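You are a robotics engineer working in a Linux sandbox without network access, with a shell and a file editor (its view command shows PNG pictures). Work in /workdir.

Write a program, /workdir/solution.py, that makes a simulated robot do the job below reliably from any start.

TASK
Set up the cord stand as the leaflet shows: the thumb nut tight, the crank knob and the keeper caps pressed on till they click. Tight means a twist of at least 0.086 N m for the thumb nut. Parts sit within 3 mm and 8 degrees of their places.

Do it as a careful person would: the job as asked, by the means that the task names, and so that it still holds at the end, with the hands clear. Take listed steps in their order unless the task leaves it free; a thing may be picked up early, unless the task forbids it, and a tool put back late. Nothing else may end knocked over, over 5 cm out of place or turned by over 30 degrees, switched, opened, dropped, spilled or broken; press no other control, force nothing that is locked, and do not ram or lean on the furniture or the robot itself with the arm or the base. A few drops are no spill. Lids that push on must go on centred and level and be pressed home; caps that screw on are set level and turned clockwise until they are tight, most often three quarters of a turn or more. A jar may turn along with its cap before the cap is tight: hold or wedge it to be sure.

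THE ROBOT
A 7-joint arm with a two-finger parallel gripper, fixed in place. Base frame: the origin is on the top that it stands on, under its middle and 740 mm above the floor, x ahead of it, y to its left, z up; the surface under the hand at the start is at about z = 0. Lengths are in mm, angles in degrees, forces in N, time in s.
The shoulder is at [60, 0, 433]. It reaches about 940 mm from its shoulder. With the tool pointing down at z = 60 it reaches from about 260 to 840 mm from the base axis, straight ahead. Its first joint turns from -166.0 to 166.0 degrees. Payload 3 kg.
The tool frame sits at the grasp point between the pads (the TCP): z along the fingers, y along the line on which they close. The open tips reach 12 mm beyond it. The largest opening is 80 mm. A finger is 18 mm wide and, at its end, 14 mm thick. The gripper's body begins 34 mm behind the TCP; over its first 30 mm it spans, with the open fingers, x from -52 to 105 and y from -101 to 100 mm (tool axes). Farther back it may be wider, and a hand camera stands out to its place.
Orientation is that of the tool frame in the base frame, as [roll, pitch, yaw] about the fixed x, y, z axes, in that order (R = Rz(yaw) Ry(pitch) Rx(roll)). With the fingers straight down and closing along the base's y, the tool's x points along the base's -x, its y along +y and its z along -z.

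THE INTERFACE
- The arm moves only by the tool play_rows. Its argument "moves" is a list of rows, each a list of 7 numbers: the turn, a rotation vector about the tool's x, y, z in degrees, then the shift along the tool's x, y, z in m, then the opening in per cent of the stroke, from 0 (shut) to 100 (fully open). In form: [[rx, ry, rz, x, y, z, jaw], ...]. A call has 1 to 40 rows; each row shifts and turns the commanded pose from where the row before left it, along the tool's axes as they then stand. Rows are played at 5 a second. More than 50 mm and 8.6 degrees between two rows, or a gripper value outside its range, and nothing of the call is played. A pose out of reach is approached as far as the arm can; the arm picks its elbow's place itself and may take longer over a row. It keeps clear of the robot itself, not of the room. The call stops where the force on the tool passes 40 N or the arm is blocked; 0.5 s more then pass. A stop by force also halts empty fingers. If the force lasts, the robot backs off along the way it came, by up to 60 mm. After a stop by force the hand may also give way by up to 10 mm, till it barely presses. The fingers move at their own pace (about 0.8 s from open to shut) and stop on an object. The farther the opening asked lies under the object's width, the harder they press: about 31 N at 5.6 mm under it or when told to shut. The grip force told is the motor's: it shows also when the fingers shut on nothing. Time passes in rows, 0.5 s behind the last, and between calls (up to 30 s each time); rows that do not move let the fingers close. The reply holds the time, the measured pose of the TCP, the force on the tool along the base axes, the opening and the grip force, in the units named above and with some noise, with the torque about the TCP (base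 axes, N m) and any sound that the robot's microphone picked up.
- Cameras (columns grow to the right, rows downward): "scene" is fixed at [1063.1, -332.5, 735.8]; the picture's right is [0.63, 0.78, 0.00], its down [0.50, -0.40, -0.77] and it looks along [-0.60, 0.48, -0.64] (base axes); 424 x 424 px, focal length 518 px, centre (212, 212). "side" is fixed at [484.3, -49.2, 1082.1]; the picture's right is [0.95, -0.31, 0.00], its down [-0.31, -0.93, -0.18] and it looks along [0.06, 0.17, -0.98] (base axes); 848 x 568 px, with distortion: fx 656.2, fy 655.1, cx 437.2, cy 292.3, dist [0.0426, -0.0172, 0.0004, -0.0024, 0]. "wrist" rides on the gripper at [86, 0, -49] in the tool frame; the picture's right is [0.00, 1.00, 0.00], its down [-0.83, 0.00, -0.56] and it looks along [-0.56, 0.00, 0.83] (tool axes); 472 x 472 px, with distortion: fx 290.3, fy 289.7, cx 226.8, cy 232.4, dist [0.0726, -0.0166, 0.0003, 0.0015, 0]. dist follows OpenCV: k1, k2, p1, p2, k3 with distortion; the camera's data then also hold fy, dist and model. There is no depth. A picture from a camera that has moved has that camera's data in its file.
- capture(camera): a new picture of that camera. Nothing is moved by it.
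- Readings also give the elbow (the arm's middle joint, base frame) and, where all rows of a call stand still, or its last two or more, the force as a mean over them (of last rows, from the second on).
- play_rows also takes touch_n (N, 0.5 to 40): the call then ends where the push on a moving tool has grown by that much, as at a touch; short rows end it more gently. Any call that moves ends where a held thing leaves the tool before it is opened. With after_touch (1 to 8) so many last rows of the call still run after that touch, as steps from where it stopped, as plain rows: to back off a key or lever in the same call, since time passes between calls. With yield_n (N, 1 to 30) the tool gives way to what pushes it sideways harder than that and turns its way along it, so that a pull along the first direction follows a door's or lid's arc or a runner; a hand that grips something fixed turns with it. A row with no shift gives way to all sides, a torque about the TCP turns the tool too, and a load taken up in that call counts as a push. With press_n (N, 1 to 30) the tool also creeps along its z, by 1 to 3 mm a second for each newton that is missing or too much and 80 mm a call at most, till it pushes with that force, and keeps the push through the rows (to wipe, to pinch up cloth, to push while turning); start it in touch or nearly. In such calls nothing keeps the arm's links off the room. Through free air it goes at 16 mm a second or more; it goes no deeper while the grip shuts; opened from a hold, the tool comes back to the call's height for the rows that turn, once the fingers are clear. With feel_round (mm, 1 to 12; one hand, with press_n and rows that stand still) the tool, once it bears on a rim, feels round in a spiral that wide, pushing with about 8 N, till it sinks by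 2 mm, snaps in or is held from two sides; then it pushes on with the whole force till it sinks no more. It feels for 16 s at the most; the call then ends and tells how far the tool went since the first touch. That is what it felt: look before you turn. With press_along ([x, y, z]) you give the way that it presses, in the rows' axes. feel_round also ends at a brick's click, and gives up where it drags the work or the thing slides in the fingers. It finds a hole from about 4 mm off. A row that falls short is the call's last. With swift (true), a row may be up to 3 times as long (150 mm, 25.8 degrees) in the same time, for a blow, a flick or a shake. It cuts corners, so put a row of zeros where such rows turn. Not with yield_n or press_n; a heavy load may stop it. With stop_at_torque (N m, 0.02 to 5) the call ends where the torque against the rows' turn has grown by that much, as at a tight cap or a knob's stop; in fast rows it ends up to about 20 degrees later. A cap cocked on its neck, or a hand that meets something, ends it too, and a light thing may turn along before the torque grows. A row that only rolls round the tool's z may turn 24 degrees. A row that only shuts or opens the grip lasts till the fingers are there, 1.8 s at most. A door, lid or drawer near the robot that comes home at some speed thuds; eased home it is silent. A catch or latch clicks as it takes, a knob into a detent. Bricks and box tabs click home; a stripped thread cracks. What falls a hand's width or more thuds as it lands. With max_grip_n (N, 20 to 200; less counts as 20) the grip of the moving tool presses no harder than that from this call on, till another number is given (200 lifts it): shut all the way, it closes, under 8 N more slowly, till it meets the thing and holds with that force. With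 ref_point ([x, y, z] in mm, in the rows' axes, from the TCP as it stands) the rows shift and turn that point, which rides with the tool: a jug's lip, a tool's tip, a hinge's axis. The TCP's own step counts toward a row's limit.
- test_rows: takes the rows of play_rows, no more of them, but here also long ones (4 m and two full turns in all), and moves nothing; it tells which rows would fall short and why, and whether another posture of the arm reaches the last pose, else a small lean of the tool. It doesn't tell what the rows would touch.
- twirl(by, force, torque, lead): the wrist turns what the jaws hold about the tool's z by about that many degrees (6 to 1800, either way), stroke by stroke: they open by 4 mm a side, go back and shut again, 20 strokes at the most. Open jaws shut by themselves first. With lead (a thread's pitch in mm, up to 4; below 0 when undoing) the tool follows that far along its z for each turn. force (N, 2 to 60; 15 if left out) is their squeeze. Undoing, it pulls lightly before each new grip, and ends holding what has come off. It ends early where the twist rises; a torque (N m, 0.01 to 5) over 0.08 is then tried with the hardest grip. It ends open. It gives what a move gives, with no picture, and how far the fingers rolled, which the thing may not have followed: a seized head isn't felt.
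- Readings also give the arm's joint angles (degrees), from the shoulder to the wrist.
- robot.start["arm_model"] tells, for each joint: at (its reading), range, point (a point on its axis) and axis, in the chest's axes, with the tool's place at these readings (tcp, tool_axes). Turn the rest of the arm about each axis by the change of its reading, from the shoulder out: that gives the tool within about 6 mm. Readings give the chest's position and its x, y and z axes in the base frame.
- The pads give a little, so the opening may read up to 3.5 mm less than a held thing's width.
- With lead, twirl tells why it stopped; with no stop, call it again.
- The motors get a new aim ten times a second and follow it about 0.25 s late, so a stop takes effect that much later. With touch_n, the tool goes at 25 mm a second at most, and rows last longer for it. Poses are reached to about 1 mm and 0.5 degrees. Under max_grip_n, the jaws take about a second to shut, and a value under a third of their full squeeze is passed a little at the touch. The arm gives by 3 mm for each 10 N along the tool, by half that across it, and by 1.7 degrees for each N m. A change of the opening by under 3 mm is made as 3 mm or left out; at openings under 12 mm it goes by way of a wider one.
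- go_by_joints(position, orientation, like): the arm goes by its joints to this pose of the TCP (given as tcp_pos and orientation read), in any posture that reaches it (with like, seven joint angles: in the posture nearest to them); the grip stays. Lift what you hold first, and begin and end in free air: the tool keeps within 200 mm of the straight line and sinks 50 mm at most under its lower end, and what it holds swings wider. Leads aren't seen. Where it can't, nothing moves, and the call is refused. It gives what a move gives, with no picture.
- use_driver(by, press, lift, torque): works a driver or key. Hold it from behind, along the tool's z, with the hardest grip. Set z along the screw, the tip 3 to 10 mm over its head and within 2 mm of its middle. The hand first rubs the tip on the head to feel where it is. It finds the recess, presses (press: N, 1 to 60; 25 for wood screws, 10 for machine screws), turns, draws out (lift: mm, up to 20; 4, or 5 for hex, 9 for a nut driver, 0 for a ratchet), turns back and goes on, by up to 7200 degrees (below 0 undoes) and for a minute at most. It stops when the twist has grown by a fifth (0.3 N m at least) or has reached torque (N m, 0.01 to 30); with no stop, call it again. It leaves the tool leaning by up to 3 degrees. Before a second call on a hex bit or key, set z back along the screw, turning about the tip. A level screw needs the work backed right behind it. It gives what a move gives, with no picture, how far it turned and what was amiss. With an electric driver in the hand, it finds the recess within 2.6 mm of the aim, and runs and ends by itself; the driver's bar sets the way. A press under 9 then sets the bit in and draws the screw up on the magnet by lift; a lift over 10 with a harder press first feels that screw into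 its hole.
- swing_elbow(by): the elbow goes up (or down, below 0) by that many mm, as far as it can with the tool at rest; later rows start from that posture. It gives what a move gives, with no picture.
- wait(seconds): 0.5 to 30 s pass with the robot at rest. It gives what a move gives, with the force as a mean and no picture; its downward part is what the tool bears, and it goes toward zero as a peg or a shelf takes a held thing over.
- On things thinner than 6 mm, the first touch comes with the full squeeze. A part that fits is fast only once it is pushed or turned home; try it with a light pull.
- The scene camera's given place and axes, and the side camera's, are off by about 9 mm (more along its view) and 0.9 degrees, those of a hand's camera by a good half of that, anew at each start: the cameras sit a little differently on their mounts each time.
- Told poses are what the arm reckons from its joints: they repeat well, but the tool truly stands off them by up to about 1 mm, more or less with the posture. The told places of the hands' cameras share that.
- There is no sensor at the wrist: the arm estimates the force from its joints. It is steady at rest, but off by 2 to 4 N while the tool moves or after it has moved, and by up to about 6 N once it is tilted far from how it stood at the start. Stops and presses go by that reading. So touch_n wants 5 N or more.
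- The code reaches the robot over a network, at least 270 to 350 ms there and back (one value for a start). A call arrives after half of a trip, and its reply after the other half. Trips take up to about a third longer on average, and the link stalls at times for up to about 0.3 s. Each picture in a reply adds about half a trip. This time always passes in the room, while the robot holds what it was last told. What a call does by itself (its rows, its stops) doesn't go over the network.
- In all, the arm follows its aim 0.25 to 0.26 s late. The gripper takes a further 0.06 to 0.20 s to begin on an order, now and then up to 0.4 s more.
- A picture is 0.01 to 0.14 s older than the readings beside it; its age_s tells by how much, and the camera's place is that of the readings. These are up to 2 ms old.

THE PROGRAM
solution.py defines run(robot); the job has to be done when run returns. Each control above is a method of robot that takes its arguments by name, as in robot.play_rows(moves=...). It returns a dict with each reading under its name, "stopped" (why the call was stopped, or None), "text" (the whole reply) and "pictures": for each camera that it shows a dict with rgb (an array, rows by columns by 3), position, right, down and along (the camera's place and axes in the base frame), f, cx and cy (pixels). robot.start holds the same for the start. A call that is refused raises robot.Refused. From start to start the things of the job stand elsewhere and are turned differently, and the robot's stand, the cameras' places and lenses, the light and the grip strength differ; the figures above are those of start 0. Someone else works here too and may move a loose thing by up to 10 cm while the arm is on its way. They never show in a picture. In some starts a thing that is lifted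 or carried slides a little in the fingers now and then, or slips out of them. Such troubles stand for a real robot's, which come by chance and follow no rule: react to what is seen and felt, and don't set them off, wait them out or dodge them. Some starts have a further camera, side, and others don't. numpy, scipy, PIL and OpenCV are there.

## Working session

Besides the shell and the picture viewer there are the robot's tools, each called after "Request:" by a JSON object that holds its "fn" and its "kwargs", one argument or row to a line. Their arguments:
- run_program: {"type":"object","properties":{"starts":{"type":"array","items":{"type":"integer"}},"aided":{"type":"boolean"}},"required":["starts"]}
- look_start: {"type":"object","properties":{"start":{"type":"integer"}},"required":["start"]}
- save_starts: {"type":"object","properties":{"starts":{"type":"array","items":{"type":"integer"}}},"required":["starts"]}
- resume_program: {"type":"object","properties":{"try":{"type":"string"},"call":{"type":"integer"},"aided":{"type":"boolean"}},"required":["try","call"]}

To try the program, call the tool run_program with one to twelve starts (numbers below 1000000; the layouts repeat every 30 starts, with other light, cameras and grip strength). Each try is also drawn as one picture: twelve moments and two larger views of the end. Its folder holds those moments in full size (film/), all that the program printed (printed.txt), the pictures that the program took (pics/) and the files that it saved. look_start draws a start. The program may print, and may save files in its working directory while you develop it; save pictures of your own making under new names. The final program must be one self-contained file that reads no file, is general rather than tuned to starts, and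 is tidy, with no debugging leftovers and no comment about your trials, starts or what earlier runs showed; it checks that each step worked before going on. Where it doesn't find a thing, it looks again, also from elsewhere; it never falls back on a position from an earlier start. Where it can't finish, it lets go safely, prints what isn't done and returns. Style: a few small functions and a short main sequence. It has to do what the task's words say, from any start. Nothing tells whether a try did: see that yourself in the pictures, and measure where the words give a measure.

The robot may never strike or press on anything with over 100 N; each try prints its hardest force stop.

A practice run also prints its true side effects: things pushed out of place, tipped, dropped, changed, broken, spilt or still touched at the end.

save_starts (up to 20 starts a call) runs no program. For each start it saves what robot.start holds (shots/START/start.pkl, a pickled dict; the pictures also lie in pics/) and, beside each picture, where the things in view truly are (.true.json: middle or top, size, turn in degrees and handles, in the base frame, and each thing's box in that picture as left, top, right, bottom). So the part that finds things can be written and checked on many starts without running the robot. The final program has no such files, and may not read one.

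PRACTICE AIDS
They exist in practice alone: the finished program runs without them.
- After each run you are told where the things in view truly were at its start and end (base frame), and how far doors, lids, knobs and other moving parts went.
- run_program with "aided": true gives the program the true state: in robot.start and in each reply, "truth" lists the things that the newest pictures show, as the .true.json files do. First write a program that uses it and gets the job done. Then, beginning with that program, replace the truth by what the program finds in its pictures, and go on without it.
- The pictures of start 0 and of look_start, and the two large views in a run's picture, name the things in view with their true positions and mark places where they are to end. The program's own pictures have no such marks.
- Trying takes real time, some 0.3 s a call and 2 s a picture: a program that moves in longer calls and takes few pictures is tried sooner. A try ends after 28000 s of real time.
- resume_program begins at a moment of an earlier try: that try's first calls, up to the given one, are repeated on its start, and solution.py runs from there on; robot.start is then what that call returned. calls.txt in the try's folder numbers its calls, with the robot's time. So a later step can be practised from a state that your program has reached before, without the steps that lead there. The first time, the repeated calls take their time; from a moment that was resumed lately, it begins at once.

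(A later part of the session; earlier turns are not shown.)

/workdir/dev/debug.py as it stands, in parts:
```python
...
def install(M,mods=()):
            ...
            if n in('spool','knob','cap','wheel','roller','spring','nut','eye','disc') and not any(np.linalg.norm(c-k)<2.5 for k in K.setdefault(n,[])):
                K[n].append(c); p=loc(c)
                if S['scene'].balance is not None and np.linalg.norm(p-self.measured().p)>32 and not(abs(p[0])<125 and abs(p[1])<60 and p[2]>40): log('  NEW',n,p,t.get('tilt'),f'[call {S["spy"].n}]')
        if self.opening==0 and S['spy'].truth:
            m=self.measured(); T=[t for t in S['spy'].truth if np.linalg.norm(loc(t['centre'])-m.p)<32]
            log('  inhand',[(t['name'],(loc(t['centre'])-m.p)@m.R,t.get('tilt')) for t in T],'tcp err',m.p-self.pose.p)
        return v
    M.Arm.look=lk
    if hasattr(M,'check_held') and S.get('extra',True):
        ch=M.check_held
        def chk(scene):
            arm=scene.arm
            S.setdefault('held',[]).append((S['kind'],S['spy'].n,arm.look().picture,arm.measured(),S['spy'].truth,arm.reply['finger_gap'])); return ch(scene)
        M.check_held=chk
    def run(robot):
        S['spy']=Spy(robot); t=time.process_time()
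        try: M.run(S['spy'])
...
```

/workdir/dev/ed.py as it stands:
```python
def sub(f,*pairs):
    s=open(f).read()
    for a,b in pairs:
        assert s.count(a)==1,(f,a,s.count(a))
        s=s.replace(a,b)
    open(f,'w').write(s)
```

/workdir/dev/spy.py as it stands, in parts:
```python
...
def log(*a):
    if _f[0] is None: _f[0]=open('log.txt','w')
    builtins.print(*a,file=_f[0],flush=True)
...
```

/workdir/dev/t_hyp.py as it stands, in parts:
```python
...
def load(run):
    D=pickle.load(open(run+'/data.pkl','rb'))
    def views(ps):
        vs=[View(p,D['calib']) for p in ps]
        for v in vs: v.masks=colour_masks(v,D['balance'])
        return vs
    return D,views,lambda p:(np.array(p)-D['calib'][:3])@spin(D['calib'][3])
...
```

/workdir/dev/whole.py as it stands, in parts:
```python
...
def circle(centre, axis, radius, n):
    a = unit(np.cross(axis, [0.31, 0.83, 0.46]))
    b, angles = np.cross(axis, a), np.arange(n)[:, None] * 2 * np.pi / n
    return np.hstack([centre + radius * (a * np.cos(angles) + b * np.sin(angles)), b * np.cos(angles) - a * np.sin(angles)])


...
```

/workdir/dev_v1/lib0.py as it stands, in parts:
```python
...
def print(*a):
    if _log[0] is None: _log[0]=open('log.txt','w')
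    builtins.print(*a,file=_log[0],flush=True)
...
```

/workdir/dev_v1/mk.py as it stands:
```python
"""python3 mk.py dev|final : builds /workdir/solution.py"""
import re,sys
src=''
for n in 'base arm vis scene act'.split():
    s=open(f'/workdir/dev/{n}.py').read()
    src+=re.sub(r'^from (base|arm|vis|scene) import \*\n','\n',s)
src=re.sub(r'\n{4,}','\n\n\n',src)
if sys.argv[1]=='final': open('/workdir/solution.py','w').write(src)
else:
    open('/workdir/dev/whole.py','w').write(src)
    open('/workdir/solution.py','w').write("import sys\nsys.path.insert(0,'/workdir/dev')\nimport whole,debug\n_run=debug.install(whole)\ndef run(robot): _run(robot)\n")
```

View /workdir/runs/049_start127/film.png

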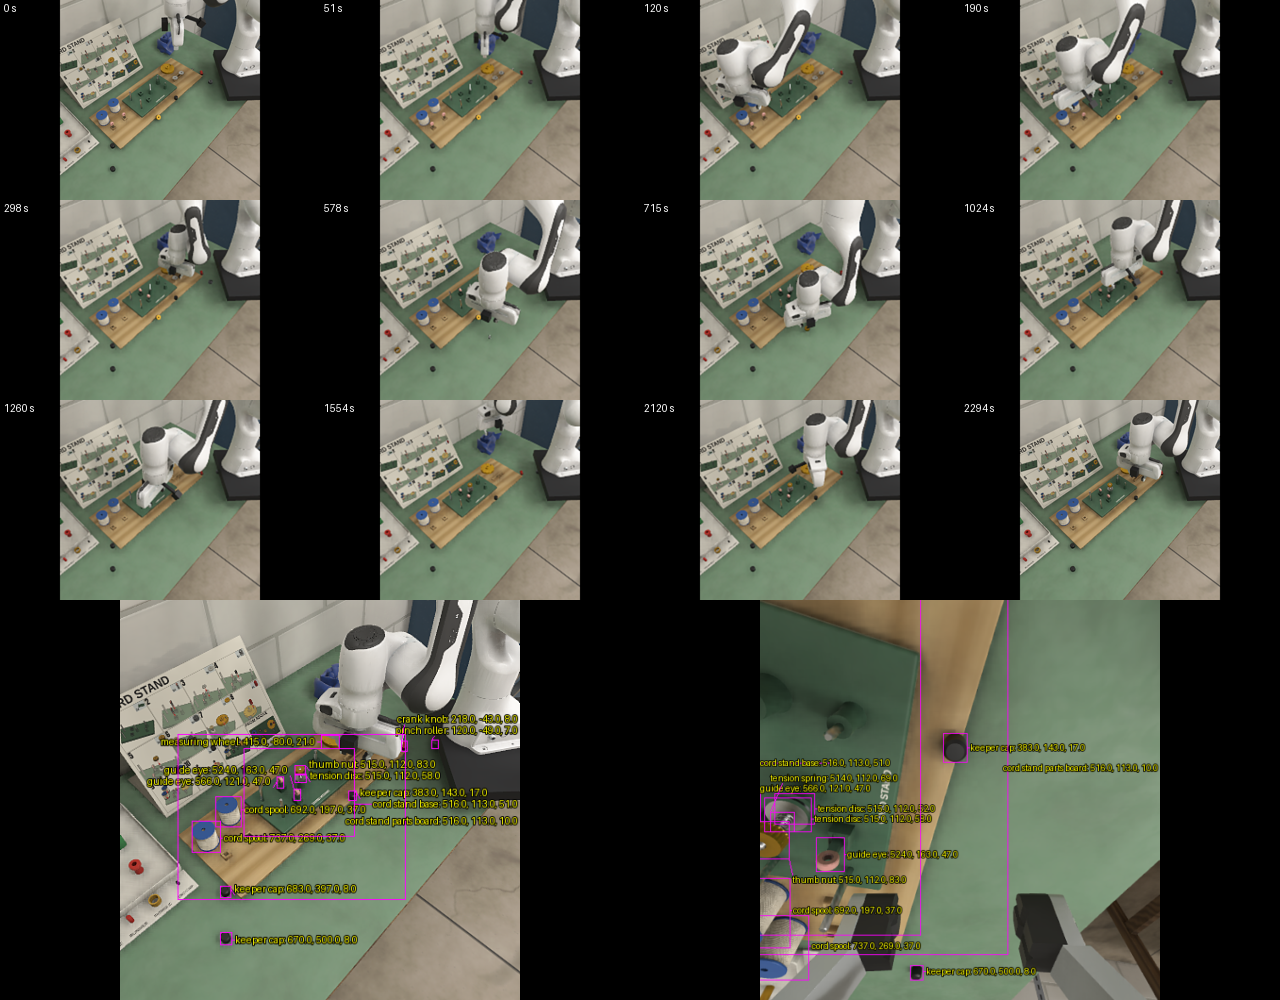

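View /workdir/runs/049_start126/film.png

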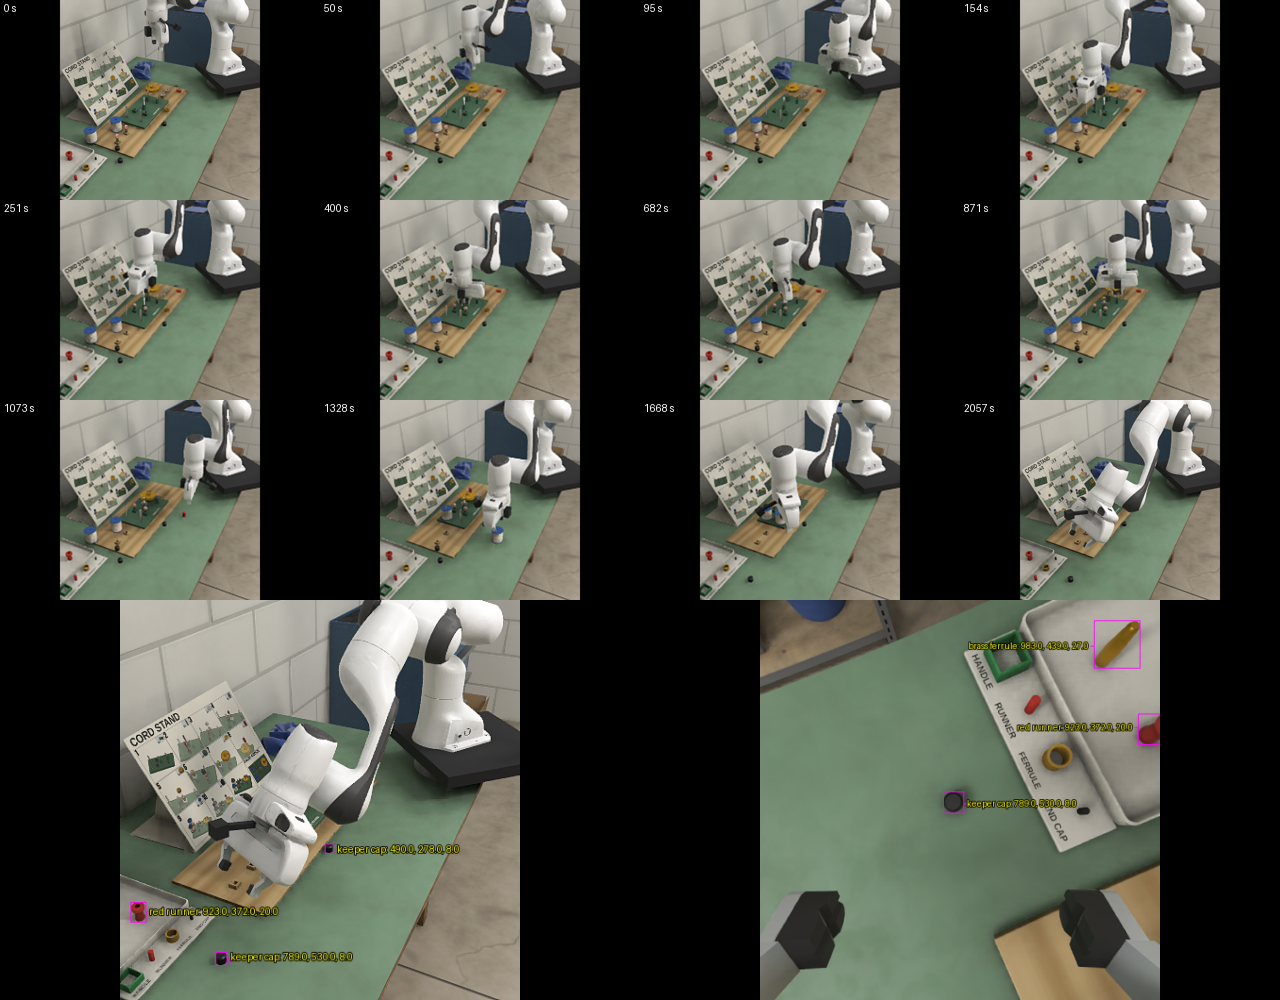

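```bash
cd /workdir; ls runs/049_start127/pics | wc -l; ls runs/049_start127/film; head -5 runs/049_start127/calls.txt | cut -c1-300; python3 - <<'E'
import pickle,numpy as np
for s in 0,6,7:
    d=pickle.load(open(f'shots/{s}/start.pkl','rb'))
    print(s,d['chest position'],d['arm_model'] if s==6 else '')
E
```

```text
478
00_0s.png
01_51s.png
02_120s.png
03_190s.png
04_298s.png
05_578s.png
06_715s.png
07_1024s.png
08_1260s.png
09_1554s.png
10_2120s.png
11_2294s.png
1 1.6 s play_rows
2 3.1 s go_by_joints
3 3.5 s test_rows
4 4.7 s play_rows
5 5.1 s capture
0 [-0.0, -0.0, 432.8] 
6 [0.0, -0.0, 433.2] {'at': [4.16, -14.6, -17.97, 147.56, -6.13, 46.52, -9.02], 'range': [[-164.0, 164.0], [-99.0, 99.0], [-164.0, 164.0], [6.0, 174.0], [-164.0, 164.0], [-33.0, 179.0], [-209.0, 119.0]], 'point': [[60.0, 0.0, 0.0], [60.0, 0.0, 0.0], [-19.5, -5.8, 305.8], [58.1, -25.7, 325.6], [387.7, -86.9, 120.9], [387.7, -86.9, 120.9], [474.6, -100.7, 13.9]], 'axis': [[0.0, 0.0, 1.0], [-0.0725, 0.9974, 0.0], [-0.2514, -0.0183, 0.9677], [0.2288, 0.9704, 0.0778], [0.7167, -0.1138, -0.688], [0.1571, 0.9876, 0.0003], [0.0, 0.0003, -1.0]], 'slides': [False, False, False, False, False, False, False], 'tcp': [474.6, -100.7, -86.1], 'tool_axes': [[-1.0, 0.0004, 0.0], [0.0004, 1.0, 0.0003], [0.0, 0.0003, -1.0]]}
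7 [-0.0, -0.0, 432.9] 
```

```bash
cd /workdir; python3 - <<'E'
from PIL import Image
import glob,json,numpy as np
im=Image.open('runs/049_start127/film/09_1554s.png'); print(im.size)
fs=sorted(glob.glob('runs/049_start127/pics/*wrist.png')); print(len(fs),fs[:2])
# pictures in which the roller's end place shows
P=np.array([120,-49,7.])
out=[]
for f in fs:
    j=json.load(open(f[:-4]+'.json'))
    d=P-np.array(j['position']); z=d@j['along']
    if z>0:
        u=j['cx']+j['f']*(d@j['right'])/z; v=j['cy']+j['f']*(d@j['down'])/z
        if 10<u<462 and 10<v<462 : out.append((f,round(u),round(v),round(np.linalg.norm(d))))
print(len(out)); print([(o[0][-14:-10],)+o[1:] for o in out])
import cv2
sel=[o for o in out if int(o[0].split('/')[-1].split('_')[0])>100][:8]
tiles=[]
for f,u,v,d in sel:
    a=cv2.imread(f); cv2.circle(a,(u,v),18,(0,0,255),1); cv2.putText(a,f[-14:-10],(5,20),0,0.6,(0,0,255),2); tiles.append(cv2.resize(a,(400,400)))
while len(tiles)<8: tiles.append(np.zeros((400,400,3),np.uint8))
cv2.imwrite('/tmp/a.png',np.vstack([np.hstack(tiles[:4]),np.hstack(tiles[4:])]))
E
```

```text
(640, 400)
237 ['runs/049_start127/pics/000_wrist.png', 'runs/049_start127/pics/005_wrist.png']
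66
[('/030', 264, 420, 599), ('/060', 203, 101, 297), ('1014', 347, 420, 456), ('/102', 160, 188, 326), ('1036', 344, 432, 531), ('1068', 212, 298, 415), ('1103', 148, 211, 319), ('1136', 348, 421, 456), ('1175', 159, 117, 298), ('1210', 148, 213, 320), ('1225', 346, 421, 456), ('1247', 250, 443, 531), ('1279', 325, 261, 368), ('1313', 181, 170, 332), ('1329', 348, 420, 456), ('1367', 255, 453, 768), ('1372', 251, 418, 614), ('1377', 238, 387, 517), ('1382', 242, 299, 415), ('1387', 265, 388, 528), ('1392', 263, 446, 724), ('1407', 264, 443, 717), ('1413', 275, 383, 515), ('1418', 180, 169, 332), ('1433', 347, 421, 456), ('/222', 327, 395, 399), ('/268', 386, 353, 347), ('/309', 383, 17, 218), ('/315', 288, 327, 315), ('/350', 357, 451, 524), ('/500', 91, 241, 235), ('/505', 238, 116, 261), ('/510', 240, 115, 261), ('/518', 352, 288, 204), ('/526', 91, 239, 236), ('/531', 239, 117, 261), ('/538', 239, 117, 261), ('/554', 343, 434, 532), ('/580', 325, 262, 369), ('/617', 180, 169, 332), ('/633', 249, 442, 534), ('/644', 162, 453, 765), ('/649', 173, 416, 611), ('/654', 175, 383, 513), ('/659', 211, 299, 415), ('/664', 200, 390, 529), ('/669', 172, 444, 723), ('/685', 175, 442, 716), ('/690', 210, 386, 519), ('/695', 148, 211, 319), ('/721', 110, 188, 316), ('/758', 149, 211, 320), ('/800', 295, 116, 297), ('/835', 181, 169, 332), ('/851', 347, 421, 456), ('/878', 347, 419, 457), ('/906', 346, 420, 456), ('/929', 454, 416, 730), ('/934', 412, 381, 580), ('/940', 368, 357, 490), ('/945', 302, 279, 391), ('/951', 400, 349, 493), ('/956', 454, 405, 685), ('/971', 456, 403, 677), ('/976', 406, 338, 476), ('/981', 180, 169, 332)]
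```

View /tmp/a.png

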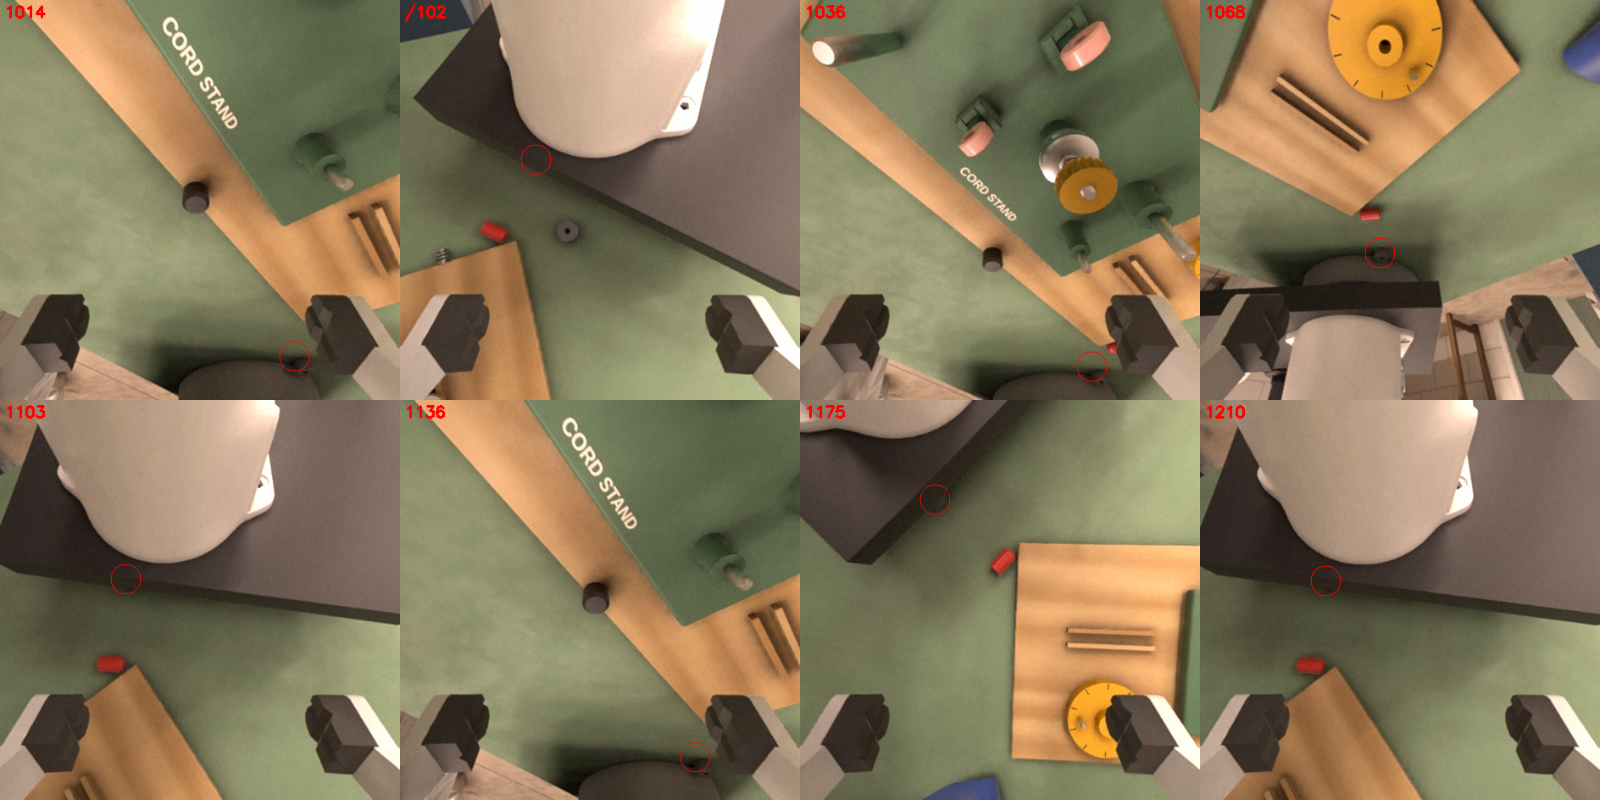

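```bash
cd /workdir/dev; python3 - <<'E'
from ed import sub
sub('debug.py',("if hasattr(M,'check_held') and S.get('extra',True):","if cfg.get('extra'):"))
E
python3 mk.py dev; cat > fs.sh <<'E'
#!/bin/bash
# force stops of a run, with the step they fell in
for d in /workdir/runs/$1_start*; do awk -v d=$(basename $d) '/^> /{s=$0} /^> mount/{m=$0} /passed its limit|blocked/{print d, m, "|", s, "|", substr($0,1,150)}' $d/log.txt | sed -E 's/ J \[[^]]*\].*//; s/ +/ /g' | cut -c1-260; done
E
chmod +x fs.sh
```

```text
undefined: set() lines 1325 longest 126
eye [(0, 0, 0, 44, 8), (51, 50, -40, 40, 18), (44, 50, -32, 45, 8)]
```

Request:
{"fn": "run_program", "kwargs": {
  "starts": [130,131,132,133,134,135,136,137,138,139],
  "aided": true
}}

```text
start 130: the program ran to its end; ended at 1887 s after 928 calls; force stops 0; side effects: none; picture: runs/050_start130/film.png
truly, at the start (base frame, mm): cord spool middle [778.0, 309.0, 37.0], turned 36.0 degrees; guide eye middle [689.0, 379.0, 33.0], turned -45.0 degrees; tension disc middle [376.0, 72.0, 19.0], turned -135.0 degrees; cord spool middle [658.0, 134.0, 33.0], turned -153.0 degrees; guide eye middle [640.0, 329.0, 33.0], turned -45.0 degrees; tension disc middle [337.0, 33.0, 19.0], turned -135.0 degrees; tension spring middle [254.0, -22.0, 8.0], turned -13.0 degrees; measuring wheel middle [433.0, -32.0, 21.0], turned 94.0 degrees; pinch roller middle [171.0, 105.0, 7.0], turned -154.0 degrees; thumb nut middle [481.0, 388.0, 7.0], turned -41.0 degrees; crank knob middle [299.0, 16.0, 17.0], turned -87.0 degrees; keeper cap middle [656.0, 419.0, 17.0], turned 176.0 degrees; keeper cap middle [601.0, 501.0, 8.0], turned -38.0 degrees; keeper cap middle [522.0, 414.0, 8.0], turned -154.0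 degrees; cord stand base middle [516.0, 184.0, 51.0], turned -135.0 degrees; cord stand parts board middle [516.0, 184.0, 10.0], turned -135.0 degrees
truly, at the end (base frame, mm): cord spool middle [612.0, 227.0, 51.0], turned 36.0 degrees; guide eye middle [566.0, 191.0, 47.0], turned 44.0 degrees; tension disc middle [514.0, 183.0, 52.0], turned -120.0 degrees; cord spool middle [558.0, 281.0, 51.0], turned -22.0 degrees; guide eye middle [523.0, 234.0, 47.0], turned 45.0 degrees; tension disc middle [514.0, 183.0, 58.0], turned -105.0 degrees; tension spring middle [514.0, 183.0, 69.0], turned -50.0 degrees; measuring wheel middle [474.0, 114.0, 61.0], turned -136.0 degrees; pinch roller middle [436.0, 152.0, 56.0], turned -137.0 degrees; thumb nut middle [515.0, 183.0, 83.0], turned -74.0 degrees; crank knob middle [454.0, 94.0, 74.0], turned 150.0 degrees; keeper cap middle [612.0, 227.0, 88.0], turned 131.0 degrees; keeper cap middle [474.0, 113.0, 81.0], turned -53.0 degrees; keeper cap middle [559.0, 280.0, 88.0], turned -115.0 degrees; cord stand base middle [516.0, 184.0, 51.0], turned -135.0 degrees; cord stand parts board middle [516.0, 184.0, 10.0], turned -135.0 degrees
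spring: the part is no longer there
The cord stand is set up.

start 131: the program ran to its end; ended at 2127 s after 1018 calls; force stops 0; side effects: none; picture: runs/050_start131/film.png
truly, at the start (base frame, mm): cord spool middle [830.0, 229.0, 33.0], turned -151.0 degrees; guide eye middle [689.0, 308.0, 33.0], turned -45.0 degrees; tension disc middle [376.0, 2.0, 19.0], turned -135.0 degrees; cord spool middle [671.0, 81.0, 34.0], turned 55.0 degrees; guide eye middle [640.0, 258.0, 33.0], turned -45.0 degrees; tension disc middle [337.0, -37.0, 19.0], turned -135.0 degrees; tension spring middle [216.0, -163.0, 8.0], turned 35.0 degrees; measuring wheel middle [415.0, -80.0, 21.0], turned -135.0 degrees; pinch roller middle [236.0, -3.0, 16.0], turned -37.0 degrees; thumb nut middle [371.0, 220.0, 7.0], turned -65.0 degrees; crank knob middle [213.0, 52.0, 8.0], turned 127.0 degrees; keeper cap middle [564.0, 435.0, 8.0], turned -31.0 degrees; keeper cap middle [558.0, 372.0, 8.0], turned -86.0 degrees; keeper cap middle [374.0, 285.0, 8.0], turned 177.0 degrees; cord stand leaflet middle [726.0, -77.0, 133.0], turned -135.0 degrees; cord stand base middle [516.0, 113.0, 51.0], turned -135.0 degrees
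truly, at the end (base frame, mm): cord spool middle [560.0, 210.0, 51.0], turned -54.0 degrees; guide eye middle [567.0, 120.0, 47.0], turned 45.0 degrees; tension disc middle [515.0, 111.0, 58.0], turned -105.0 degrees; cord spool middle [613.0, 156.0, 51.0], turned 21.0 degrees; guide eye middle [524.0, 163.0, 47.0], turned 45.0 degrees; tension disc middle [515.0, 112.0, 52.0], turned -105.0 degrees; tension spring middle [516.0, 112.0, 69.0], turned 144.0 degrees; measuring wheel middle [474.0, 43.0, 61.0], turned -133.0 degrees; pinch roller middle [437.0, 81.0, 56.0], turned -82.0 degrees; thumb nut middle [516.0, 112.0, 83.0], turned -106.0 degrees; crank knob middle [455.0, 22.0, 74.0], turned -158.0 degrees; keeper cap middle [475.0, 42.0, 81.0], turned 14.0 degrees; keeper cap middle [559.0, 209.0, 88.0], turned -58.0 degrees; keeper cap middle [613.0, 156.0, 88.0], turned -168.0 degrees; cord stand base middle [517.0, 113.0, 51.0], turned -135.0 degrees; cord stand parts board middle [517.0, 113.0, 10.0], turned -135.0 degrees
cord spool: the fingers did not get down to the part
cord spool: the fingers did not get down to the part
The cord stand is set up.

start 132: the program ran to its end; ended at 1930 s after 992 calls; force stops 0; side effects: none; picture: runs/050_start132/film.png
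truly, at the start (base frame, mm): cord spool middle [771.0, 355.0, 37.0], turned -60.0 degrees; guide eye middle [689.0, 379.0, 33.0], turned -45.0 degrees; tension disc middle [376.0, 72.0, 19.0], turned -135.0 degrees; cord spool middle [772.0, 234.0, 32.0], turned 47.0 degrees; guide eye middle [640.0, 329.0, 33.0], turned -45.0 degrees; tension disc middle [337.0, 33.0, 19.0], turned -135.0 degrees; tension spring middle [286.0, 25.0, 17.0], turned 40.0 degrees; measuring wheel middle [429.0, -20.0, 21.0], turned -14.0 degrees; pinch roller middle [232.0, -79.0, 7.0], turned 41.0 degrees; thumb nut middle [399.0, 209.0, 16.0], turned -137.0 degrees; crank knob middle [228.0, 139.0, 8.0], turned -4.0 degrees; keeper cap middle [586.0, 444.0, 8.0], turned -158.0 degrees; keeper cap middle [707.0, 423.0, 17.0], turned -176.0 degrees; keeper cap middle [465.0, 332.0, 10.0], turned 51.0 degrees; cord stand leaflet middle [681.0, -49.0, 133.0], turned -134.0 degrees; cord stand base middle [516.0, 184.0, 51.0], turned -135.0 degrees
truly, at the end (base frame, mm): cord spool middle [612.0, 226.0, 51.0], turned -30.0 degrees; guide eye middle [565.0, 191.0, 47.0], turned 45.0 degrees; tension disc middle [515.0, 183.0, 52.0], turned -120.0 degrees; cord spool middle [558.0, 280.0, 51.0], turned 179.0 degrees; guide eye middle [523.0, 234.0, 47.0], turned 45.0 degrees; tension disc middle [515.0, 183.0, 58.0], turned -120.0 degrees; tension spring middle [515.0, 182.0, 69.0], turned -17.0 degrees; measuring wheel middle [474.0, 113.0, 61.0], turned -136.0 degrees; pinch roller middle [435.0, 151.0, 56.0], turned 20.0 degrees; thumb nut middle [515.0, 183.0, 83.0], turned -58.0 degrees; crank knob middle [454.0, 94.0, 74.0], turned -43.0 degrees; keeper cap middle [474.0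, 113.0, 81.0], turned 112.0 degrees; keeper cap middle [612.0, 227.0, 88.0], turned -161.0 degrees; keeper cap middle [559.0, 280.0, 88.0], turned 27.0 degrees; cord stand base middle [516.0, 184.0, 51.0], turned -135.0 degrees; cord stand parts board middle [516.0, 184.0, 10.0], turned -135.0 degrees
thumb nut: the fingers did not find the part
thumb nut: the fingers did not find the part
pinch roller: the part has slipped
measuring wheel: the part has slipped
The cord stand is set up.

start 133: the program ran to its end; ended at 1757 s after 881 calls; force stops 0; side effects: none; picture: runs/050_start133/film.png
truly, at the start (base frame, mm): cord spool middle [373.0, 140.0, 37.0], turned -22.0 degrees; guide eye middle [329.0, 53.0, 33.0], turned 45.0 degrees; tension disc middle [635.0, -260.0, 19.0], turned -45.0 degrees; cord spool middle [429.0, 60.0, 37.0], turned 130.0 degrees; guide eye middle [378.0, 3.0, 33.0], turned 45.0 degrees; tension disc middle [674.0, -299.0, 19.0], turned -45.0 degrees; tension spring middle [713.0, -428.0, 8.0], turned 132.0 degrees; measuring wheel middle [740.0, -215.0, 21.0], turned -48.0 degrees; pinch roller middle [507.0, -432.0, 7.0], turned 107.0 degrees; thumb nut middle [455.0, -196.0, 16.0], turned 146.0 degrees; crank knob middle [697.0, -354.0, 17.0], turned 122.0 degrees; keeper cap middle [291.0, 19.0, 17.0], turned 8.0 degrees; keeper cap middle [262.0, 68.0, 8.0], turned 164.0 degrees; keeper cap middle [369.0, -192.0, 8.0], turned 2.0 degrees; cord stand leaflet middle [691.0, 106.0, 133.0], turned -43.0 degrees; cord stand base middle [523.0, -120.0, 51.0], turned -45.0 degrees
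truly, at the end (base frame, mm): cord spool middle [428.0, -78.0, 51.0], turned -37.0 degrees; guide eye middle [474.0, -114.0, 47.0], turned 135.0 degrees; tension disc middle [525.0, -122.0, 58.0], turned -90.0 degrees; cord spool middle [481.0, -25.0, 51.0], turned 130.0 degrees; guide eye middle [517.0, -72.0, 47.0], turned -45.0 degrees; tension disc middle [526.0, -122.0, 52.0], turned -120.0 degrees; tension spring middle [526.0, -122.0, 69.0], turned 159.0 degrees; measuring wheel middle [594.0, -163.0, 61.0], turned -44.0 degrees; pinch roller middle [556.0, -202.0, 56.0], turned 153.0 degrees; thumb nut middle [525.0, -122.0, 83.0], turned 52.0 degrees; crank knob middle [614.0, -182.0, 74.0], turned -87.0 degrees; keeper cap middle [428.0, -78.0, 88.0], turned -127.0 degrees; keeper cap middle [481.0, -25.0, 88.0], turned -79.0 degrees; keeper cap middle [594.0, -163.0, 81.0], turned -58.0 degrees; cord stand base middle [524.0, -121.0, 51.0], turned -45.0 degrees; cord stand parts board middle [524.0, -121.0, 10.0], turned -45.0 degrees
The cord stand is set up.

start 134: the program ran to its end; ended at 1690 s after 836 calls; force stops 0; side effects: none; picture: runs/050_start134/film.png
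truly, at the start (base frame, mm): cord spool middle [752.0, 328.0, 37.0], turned -135.0 degrees; guide eye middle [689.0, 379.0, 33.0], turned -45.0 degrees; tension disc middle [376.0, 72.0, 19.0], turned -135.0 degrees; cord spool middle [678.0, 160.0, 34.0], turned 53.0 degrees; guide eye middle [640.0, 329.0, 33.0], turned -45.0 degrees; tension disc middle [337.0, 33.0, 19.0], turned -135.0 degrees; tension spring middle [259.0, 136.0, 8.0], turned 108.0 degrees; measuring wheel middle [415.0, -9.0, 21.0], turned -135.0 degrees; pinch roller middle [212.0, -48.0, 7.0], turned 53.0 degrees; thumb nut middle [341.0, 110.0, 16.0], turned -175.0 degrees; crank knob middle [227.0, 108.0, 8.0], turned 150.0 degrees; keeper cap middle [509.0, 575.0, 8.0], turned 86.0 degrees; keeper cap middle [677.0, 323.0, 17.0], turned -156.0 degrees; keeper cap middle [361.0, 307.0, 8.0], turned 16.0 degrees; blue cloth middle [394.0, -287.0, 22.0], its own corners [[397.0, -321.0, 9.0], [298.0, -390.0, 10.0], [393.0, -363.0, 25.0], [396.0, -176.0, 1.0]], 21% lying open; cord stand leaflet middle [731.0, 9.0, 133.0], turned -133.0 degrees
truly, at the end (base frame, mm): cord spool middle [613.0, 227.0, 51.0], turned 135.0 degrees; guide eye middle [566.0, 191.0, 47.0], turned 45.0 degrees; tension disc middle [516.0, 183.0, 52.0], turned -150.0 degrees; cord spool middle [559.0, 281.0, 51.0], turned -146.0 degrees; guide eye middle [524.0, 234.0, 47.0], turned 45.0 degrees; tension disc middle [516.0, 183.0, 58.0], turned -150.0 degrees; tension spring middle [515.0, 182.0, 69.0], turned 49.0 degrees; measuring wheel middle [474.0, 114.0, 61.0], turned -134.0 degrees; pinch roller middle [436.0, 151.0, 56.0], turned -36.0 degrees; thumb nut middle [515.0, 183.0, 83.0], turned -140.0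 degrees; crank knob middle [455.0, 93.0, 74.0], turned -127.0 degrees; keeper cap middle [559.0, 280.0, 88.0], turned 71.0 degrees; keeper cap middle [613.0, 227.0, 88.0], turned 99.0 degrees; keeper cap middle [474.0, 113.0, 81.0], turned 2.0 degrees; cord stand base middle [517.0, 184.0, 51.0], turned -135.0 degrees; cord stand parts board middle [517.0, 184.0, 10.0], turned -135.0 degrees
The cord stand is set up.

start 135: the program ran to its end; ended at 1710 s after 871 calls; force stops 0; side effects: none; picture: runs/050_start135/film.png
truly, at the start (base frame, mm): cord spool middle [369.0, 17.0, 37.0], turned -46.0 degrees; guide eye middle [329.0, -18.0, 33.0], turned 45.0 degrees; tension disc middle [635.0, -331.0, 19.0], turned -45.0 degrees; cord spool middle [439.0, -15.0, 37.0], turned -45.0 degrees; guide eye middle [378.0, -67.0, 33.0], turned 45.0 degrees; tension disc middle [674.0, -370.0, 19.0], turned -45.0 degrees; tension spring middle [581.0, -517.0, 8.0], turned 105.0 degrees; measuring wheel middle [716.0, -292.0, 21.0], turned -45.0 degrees; pinch roller middle [733.0, -432.0, 7.0], turned 123.0 degrees; thumb nut middle [490.0, -397.0, 7.0], turned 141.0 degrees; crank knob middle [574.0, -457.0, 8.0], turned 56.0 degrees; keeper cap middle [216.0, -19.0, 8.0], turned -95.0 degrees; keeper cap middle [276.0, -21.0, 17.0], turned -3.0 degrees; keeper cap middle [257.0, -203.0, 8.0], turned 117.0 degrees
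truly, at the end (base frame, mm): cord spool middle [428.0, -149.0, 51.0], turned -136.0 degrees; guide eye middle [474.0, -184.0, 47.0], turned -45.0 degrees; tension disc middle [525.0, -192.0, 52.0], turned -45.0 degrees; cord spool middle [481.0, -95.0, 51.0], turned -45.0 degrees; guide eye middle [517.0, -142.0, 47.0], turned -45.0 degrees; tension disc middle [525.0, -192.0, 58.0], turned 0.0 degrees; tension spring middle [525.0, -194.0, 69.0], turned 83.0 degrees; measuring wheel middle [594.0, -234.0, 61.0], turned -43.0 degrees; pinch roller middle [556.0, -272.0, 56.0], turned 174.0 degrees; thumb nut middle [525.0, -193.0, 83.0], turned 161.0 degrees; crank knob middle [615.0, -253.0, 74.0], turned -140.0 degrees; keeper cap middle [428.0, -149.0, 88.0], turned -180.0 degrees; keeper cap middle [481.0, -95.0, 88.0], turned -71.0 degrees; keeper cap middle [594.0, -234.0, 81.0], turned 73.0 degrees; cord stand base middle [524.0, -191.0, 51.0], turned -45.0 degrees; cord stand parts board middle [524.0, -191.0, 10.0], turned -45.0 degrees
pinch roller: the part is no longer there
The cord stand is set up.

start 136: the program ran to its end; ended at 1631 s after 834 calls; force stops 0; side effects: none; picture: runs/050_start136/film.png
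truly, at the start (base frame, mm): cord spool middle [310.0, -710.0, 37.0], turned 168.0 degrees; guide eye middle [343.0, -654.0, 33.0], turned -135.0 degrees; tension disc middle [37.0, -341.0, 19.0], turned 135.0 degrees; cord spool middle [245.0, -646.0, 37.0], turned 173.0 degrees; guide eye middle [294.0, -605.0, 33.0], turned -135.0 degrees; tension disc middle [-2.0, -302.0, 19.0], turned 135.0 degrees; tension spring middle [68.0, -269.0, 17.0], turned 128.0 degrees; measuring wheel middle [-71.0, -406.0, 21.0], turned 53.0 degrees; pinch roller middle [-83.0, -172.0, 7.0], turned 117.0 degrees; thumb nut middle [191.0, -264.0, 7.0], turned -69.0 degrees; crank knob middle [-20.0, -199.0, 8.0], turned 162.0 degrees; keeper cap middle [445.0, -506.0, 8.0], turned 134.0 degrees; keeper cap middle [510.0, -567.0, 8.0], turned 29.0 degrees; keeper cap middle [334.0, -432.0, 8.0], turned 171.0 degrees; cord stand leaflet middle [-95.0, -636.0, 133.0], turned 137.0 degrees; cord stand base middle [149.0, -481.0, 51.0], turned 135.0 degrees
truly, at the end (base frame, mm): cord spool middle [191.0, -577.0, 51.0], turned 167.0 degrees; guide eye middle [156.0, -531.0, 47.0], turned 135.0 degrees; tension disc middle [147.0, -479.0, 52.0], turned 135.0 degrees; cord spool middle [244.0, -523.0, 51.0], turned 173.0 degrees; guide eye middle [198.0, -488.0, 47.0], turned -45.0 degrees; tension disc middle [147.0, -479.0, 58.0], turned 135.0 degrees; tension spring middle [146.0, -479.0, 69.0], turned 117.0 degrees; measuring wheel middle [78.0, -439.0, 61.0], turned 137.0 degrees; pinch roller middle [116.0, -400.0, 56.0], turned 85.0 degrees; thumb nut middle [147.0, -480.0, 83.0], turned -72.0 degrees; crank knob middle [58.0, -420.0, 74.0], turned 120.0 degrees; keeper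 cap middle [78.0, -439.0, 81.0], turned 44.0 degrees; keeper cap middle [245.0, -523.0, 88.0], turned 14.0 degrees; keeper cap middle [191.0, -577.0, 88.0], turned 141.0 degrees; cord stand base middle [148.0, -481.0, 51.0], turned 135.0 degrees; cord stand parts board middle [148.0, -481.0, 10.0], turned 135.0 degrees
spring: the part is no longer there
The cord stand is set up.

start 137: the program ran to its end; ended at 1846 s after 939 calls; force stops 0; side effects: none; picture: runs/050_start137/film.png
truly, at the start (base frame, mm): cord spool middle [212.0, 285.0, 37.0], turned -72.0 degrees; guide eye middle [245.0, 220.0, 33.0], turned 90.0 degrees; tension disc middle [683.0, 215.0, 19.0], turned 0.0 degrees; cord spool middle [320.0, 265.0, 37.0], turned -89.0 degrees; guide eye middle [315.0, 220.0, 33.0], turned 90.0 degrees; tension disc middle [738.0, 215.0, 19.0], turned 0.0 degrees; tension spring middle [760.0, 41.0, 8.0], turned -176.0 degrees; measuring wheel middle [713.0, 300.0, 21.0], turned 0.0 degrees; pinch roller middle [842.0, 83.0, 7.0], turned -31.0 degrees; thumb nut middle [565.0, 108.0, 11.0], turned -163.0 degrees; crank knob middle [747.0, 128.0, 17.0], turned -79.0 degrees; keeper cap middle [218.0, 101.0, 8.0], turned 125.0 degrees; keeper cap middle [302.0, 49.0, 8.0], turned -3.0 degrees; keeper cap middle [414.0, 104.0, 12.0], turned -83.0 degrees; green handle middle [90.0, 435.0, 30.0], turned 0.0 degrees; red runner middle [85.0, 340.0, 20.0], turned 0.0 degrees
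truly, at the end (base frame, mm): cord spool middle [407.0, 197.0, 51.0], turned -102.0 degrees; guide eye middle [466.0, 205.0, 47.0], turned 0.0 degrees; tension disc middle [508.0, 235.0, 58.0], turned 0.0 degrees; cord spool middle [407.0, 273.0, 51.0], turned -62.0 degrees; guide eye middle [465.0, 265.0, 47.0], turned 0.0 degrees; tension disc middle [508.0, 234.0, 52.0], turned -30.0 degrees; tension spring middle [508.0, 235.0, 69.0], turned -146.0 degrees; measuring wheel middle [585.0, 255.0, 61.0], turned -2.0 degrees; pinch roller middle [586.0, 201.0, 56.0], turned -34.0 degrees; thumb nut middle [507.0, 235.0, 83.0], turned -5.0 degrees; crank knob middle [613.0, 254.0, 74.0], turned -123.0 degrees; keeper cap middle [407.0, 273.0, 88.0], turned 131.0 degrees; keeper cap middle [585.0, 255.0, 81.0], turned 12.0 degrees; keeper cap middle [407.0, 197.0, 88.0], turned 122.0 degrees; cord stand base middle [505.0, 235.0, 51.0], turned 0.0 degrees; cord stand parts board middle [505.0, 235.0, 10.0], turned 0.0 degrees
pinch roller: the part is no longer there
cord spool: the fingers did not find the part
The cord stand is set up.

start 138: the program ran to its end; ended at 1675 s after 859 calls; force stops 0; side effects: none; picture: runs/050_start138/film.png
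truly, at the start (base frame, mm): cord spool middle [823.0, 285.0, 37.0], turned 108.0 degrees; guide eye middle [725.0, 343.0, 33.0], turned -45.0 degrees; tension disc middle [412.0, 37.0, 19.0], turned -135.0 degrees; cord spool middle [744.0, 251.0, 37.0], turned 123.0 degrees; guide eye middle [675.0, 294.0, 33.0], turned -45.0 degrees; tension disc middle [373.0, -2.0, 19.0], turned -135.0 degrees; tension spring middle [298.0, 112.0, 8.0], turned 18.0 degrees; measuring wheel middle [466.0, -57.0, 21.0], turned 142.0 degrees; pinch roller middle [241.0, -98.0, 7.0], turned 110.0 degrees; thumb nut middle [484.0, 269.0, 7.0], turned -161.0 degrees; crank knob middle [267.0, 49.0, 12.0], turned 142.0 degrees; keeper cap middle [593.0, 378.0, 8.0], turned 93.0 degrees; keeper cap middle [746.0, 443.0, 8.0], turned 166.0 degrees; keeper cap middle [422.0, 171.0, 17.0], turned -145.0 degrees; cord stand base middle [551.0, 149.0, 51.0], turned -135.0 degrees; cord stand parts board middle [551.0, 149.0, 10.0], turned -135.0 degrees
truly, at the end (base frame, mm): cord spool middle [595.0, 245.0, 51.0], turned 114.0 degrees; guide eye middle [602.0, 156.0, 47.0], turned 45.0 degrees; tension disc middle [551.0, 147.0, 52.0], turned -150.0 degrees; cord spool middle [648.0, 191.0, 51.0], turned 152.0 degrees; guide eye middle [560.0, 198.0, 47.0], turned 45.0 degrees; tension disc middle [551.0, 148.0, 58.0], turned -135.0 degrees; tension spring middle [551.0, 146.0, 69.0], turned 92.0 degrees; measuring wheel middle [510.0, 78.0, 61.0], turned -132.0 degrees; pinch roller middle [472.0, 116.0, 56.0], turned 134.0 degrees; thumb nut middle [551.0, 147.0, 83.0], turned -178.0 degrees; crank knob middle [491.0, 57.0, 74.0], turned -63.0 degrees; keeper cap middle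 [510.0, 78.0, 81.0], turned 4.0 degrees; keeper cap middle [648.0, 191.0, 88.0], turned -139.0 degrees; keeper cap middle [595.0, 245.0, 88.0], turned -161.0 degrees; cord stand base middle [552.0, 149.0, 51.0], turned -135.0 degrees; cord stand parts board middle [552.0, 149.0, 10.0], turned -135.0 degrees
The cord stand is set up.

start 139: the program ran to its end; ended at 1777 s after 897 calls; force stops 0; side effects: none; picture: runs/050_start139/film.png
truly, at the start (base frame, mm): cord spool middle [237.0, 300.0, 37.0], turned 0.0 degrees; guide eye middle [245.0, 220.0, 33.0], turned 90.0 degrees; tension disc middle [683.0, 215.0, 19.0], turned 0.0 degrees; cord spool middle [309.0, 295.0, 37.0], turned -94.0 degrees; guide eye middle [315.0, 220.0, 33.0], turned 90.0 degrees; tension disc middle [738.0, 215.0, 19.0], turned 0.0 degrees; tension spring middle [761.0, 66.0, 8.0], turned -150.0 degrees; measuring wheel middle [706.0, 336.0, 21.0], turned -22.0 degrees; pinch roller middle [863.0, 182.0, 7.0], turned -42.0 degrees; thumb nut middle [667.0, 56.0, 7.0], turned -70.0 degrees; crank knob middle [725.0, 135.0, 17.0], turned 38.0 degrees; keeper cap middle [158.0, 126.0, 8.0], turned -160.0 degrees; keeper cap middle [184.0, 262.0, 8.0], turned 101.0 degrees; keeper cap middle [582.0, 61.0, 8.0], turned 147.0 degrees; cord stand base middle [505.0, 235.0, 51.0], turned 0.0 degrees; cord stand parts board middle [505.0, 235.0, 10.0], turned 0.0 degrees
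truly, at the end (base frame, mm): cord spool middle [407.0, 198.0, 51.0], turned -15.0 degrees; guide eye middle [466.0, 206.0, 47.0], turned -180.0 degrees; tension disc middle [507.0, 236.0, 52.0], turned 0.0 degrees; cord spool middle [407.0, 274.0, 51.0], turned -80.0 degrees; guide eye middle [466.0, 266.0, 47.0], turned -180.0 degrees; tension disc middle [508.0, 236.0, 58.0], turned 30.0 degrees; tension spring middle [508.0, 235.0, 69.0], turned -143.0 degrees; measuring wheel middle [585.0, 256.0, 61.0], turned 1.0 degrees; pinch roller middle [586.0, 202.0, 56.0], turned -76.0 degrees; thumb nut middle [508.0, 236.0, 83.0], turned -78.0 degrees; crank knob middle [613.0, 256.0, 74.0], turned 54.0 degrees; keeper cap middle [407.0, 274.0, 88.0], turned -14.0 degrees; keeper cap middle [585.0, 256.0, 81.0], turned 179.0 degrees; keeper cap middle [408.0, 198.0, 88.0], turned 162.0 degrees; cord stand base middle [506.0, 236.0, 51.0], turned 0.0 degrees; cord stand parts board middle [505.0, 236.0, 10.0], turned 0.0 degrees
measuring wheel: the part has slipped
The cord stand is set up.
```

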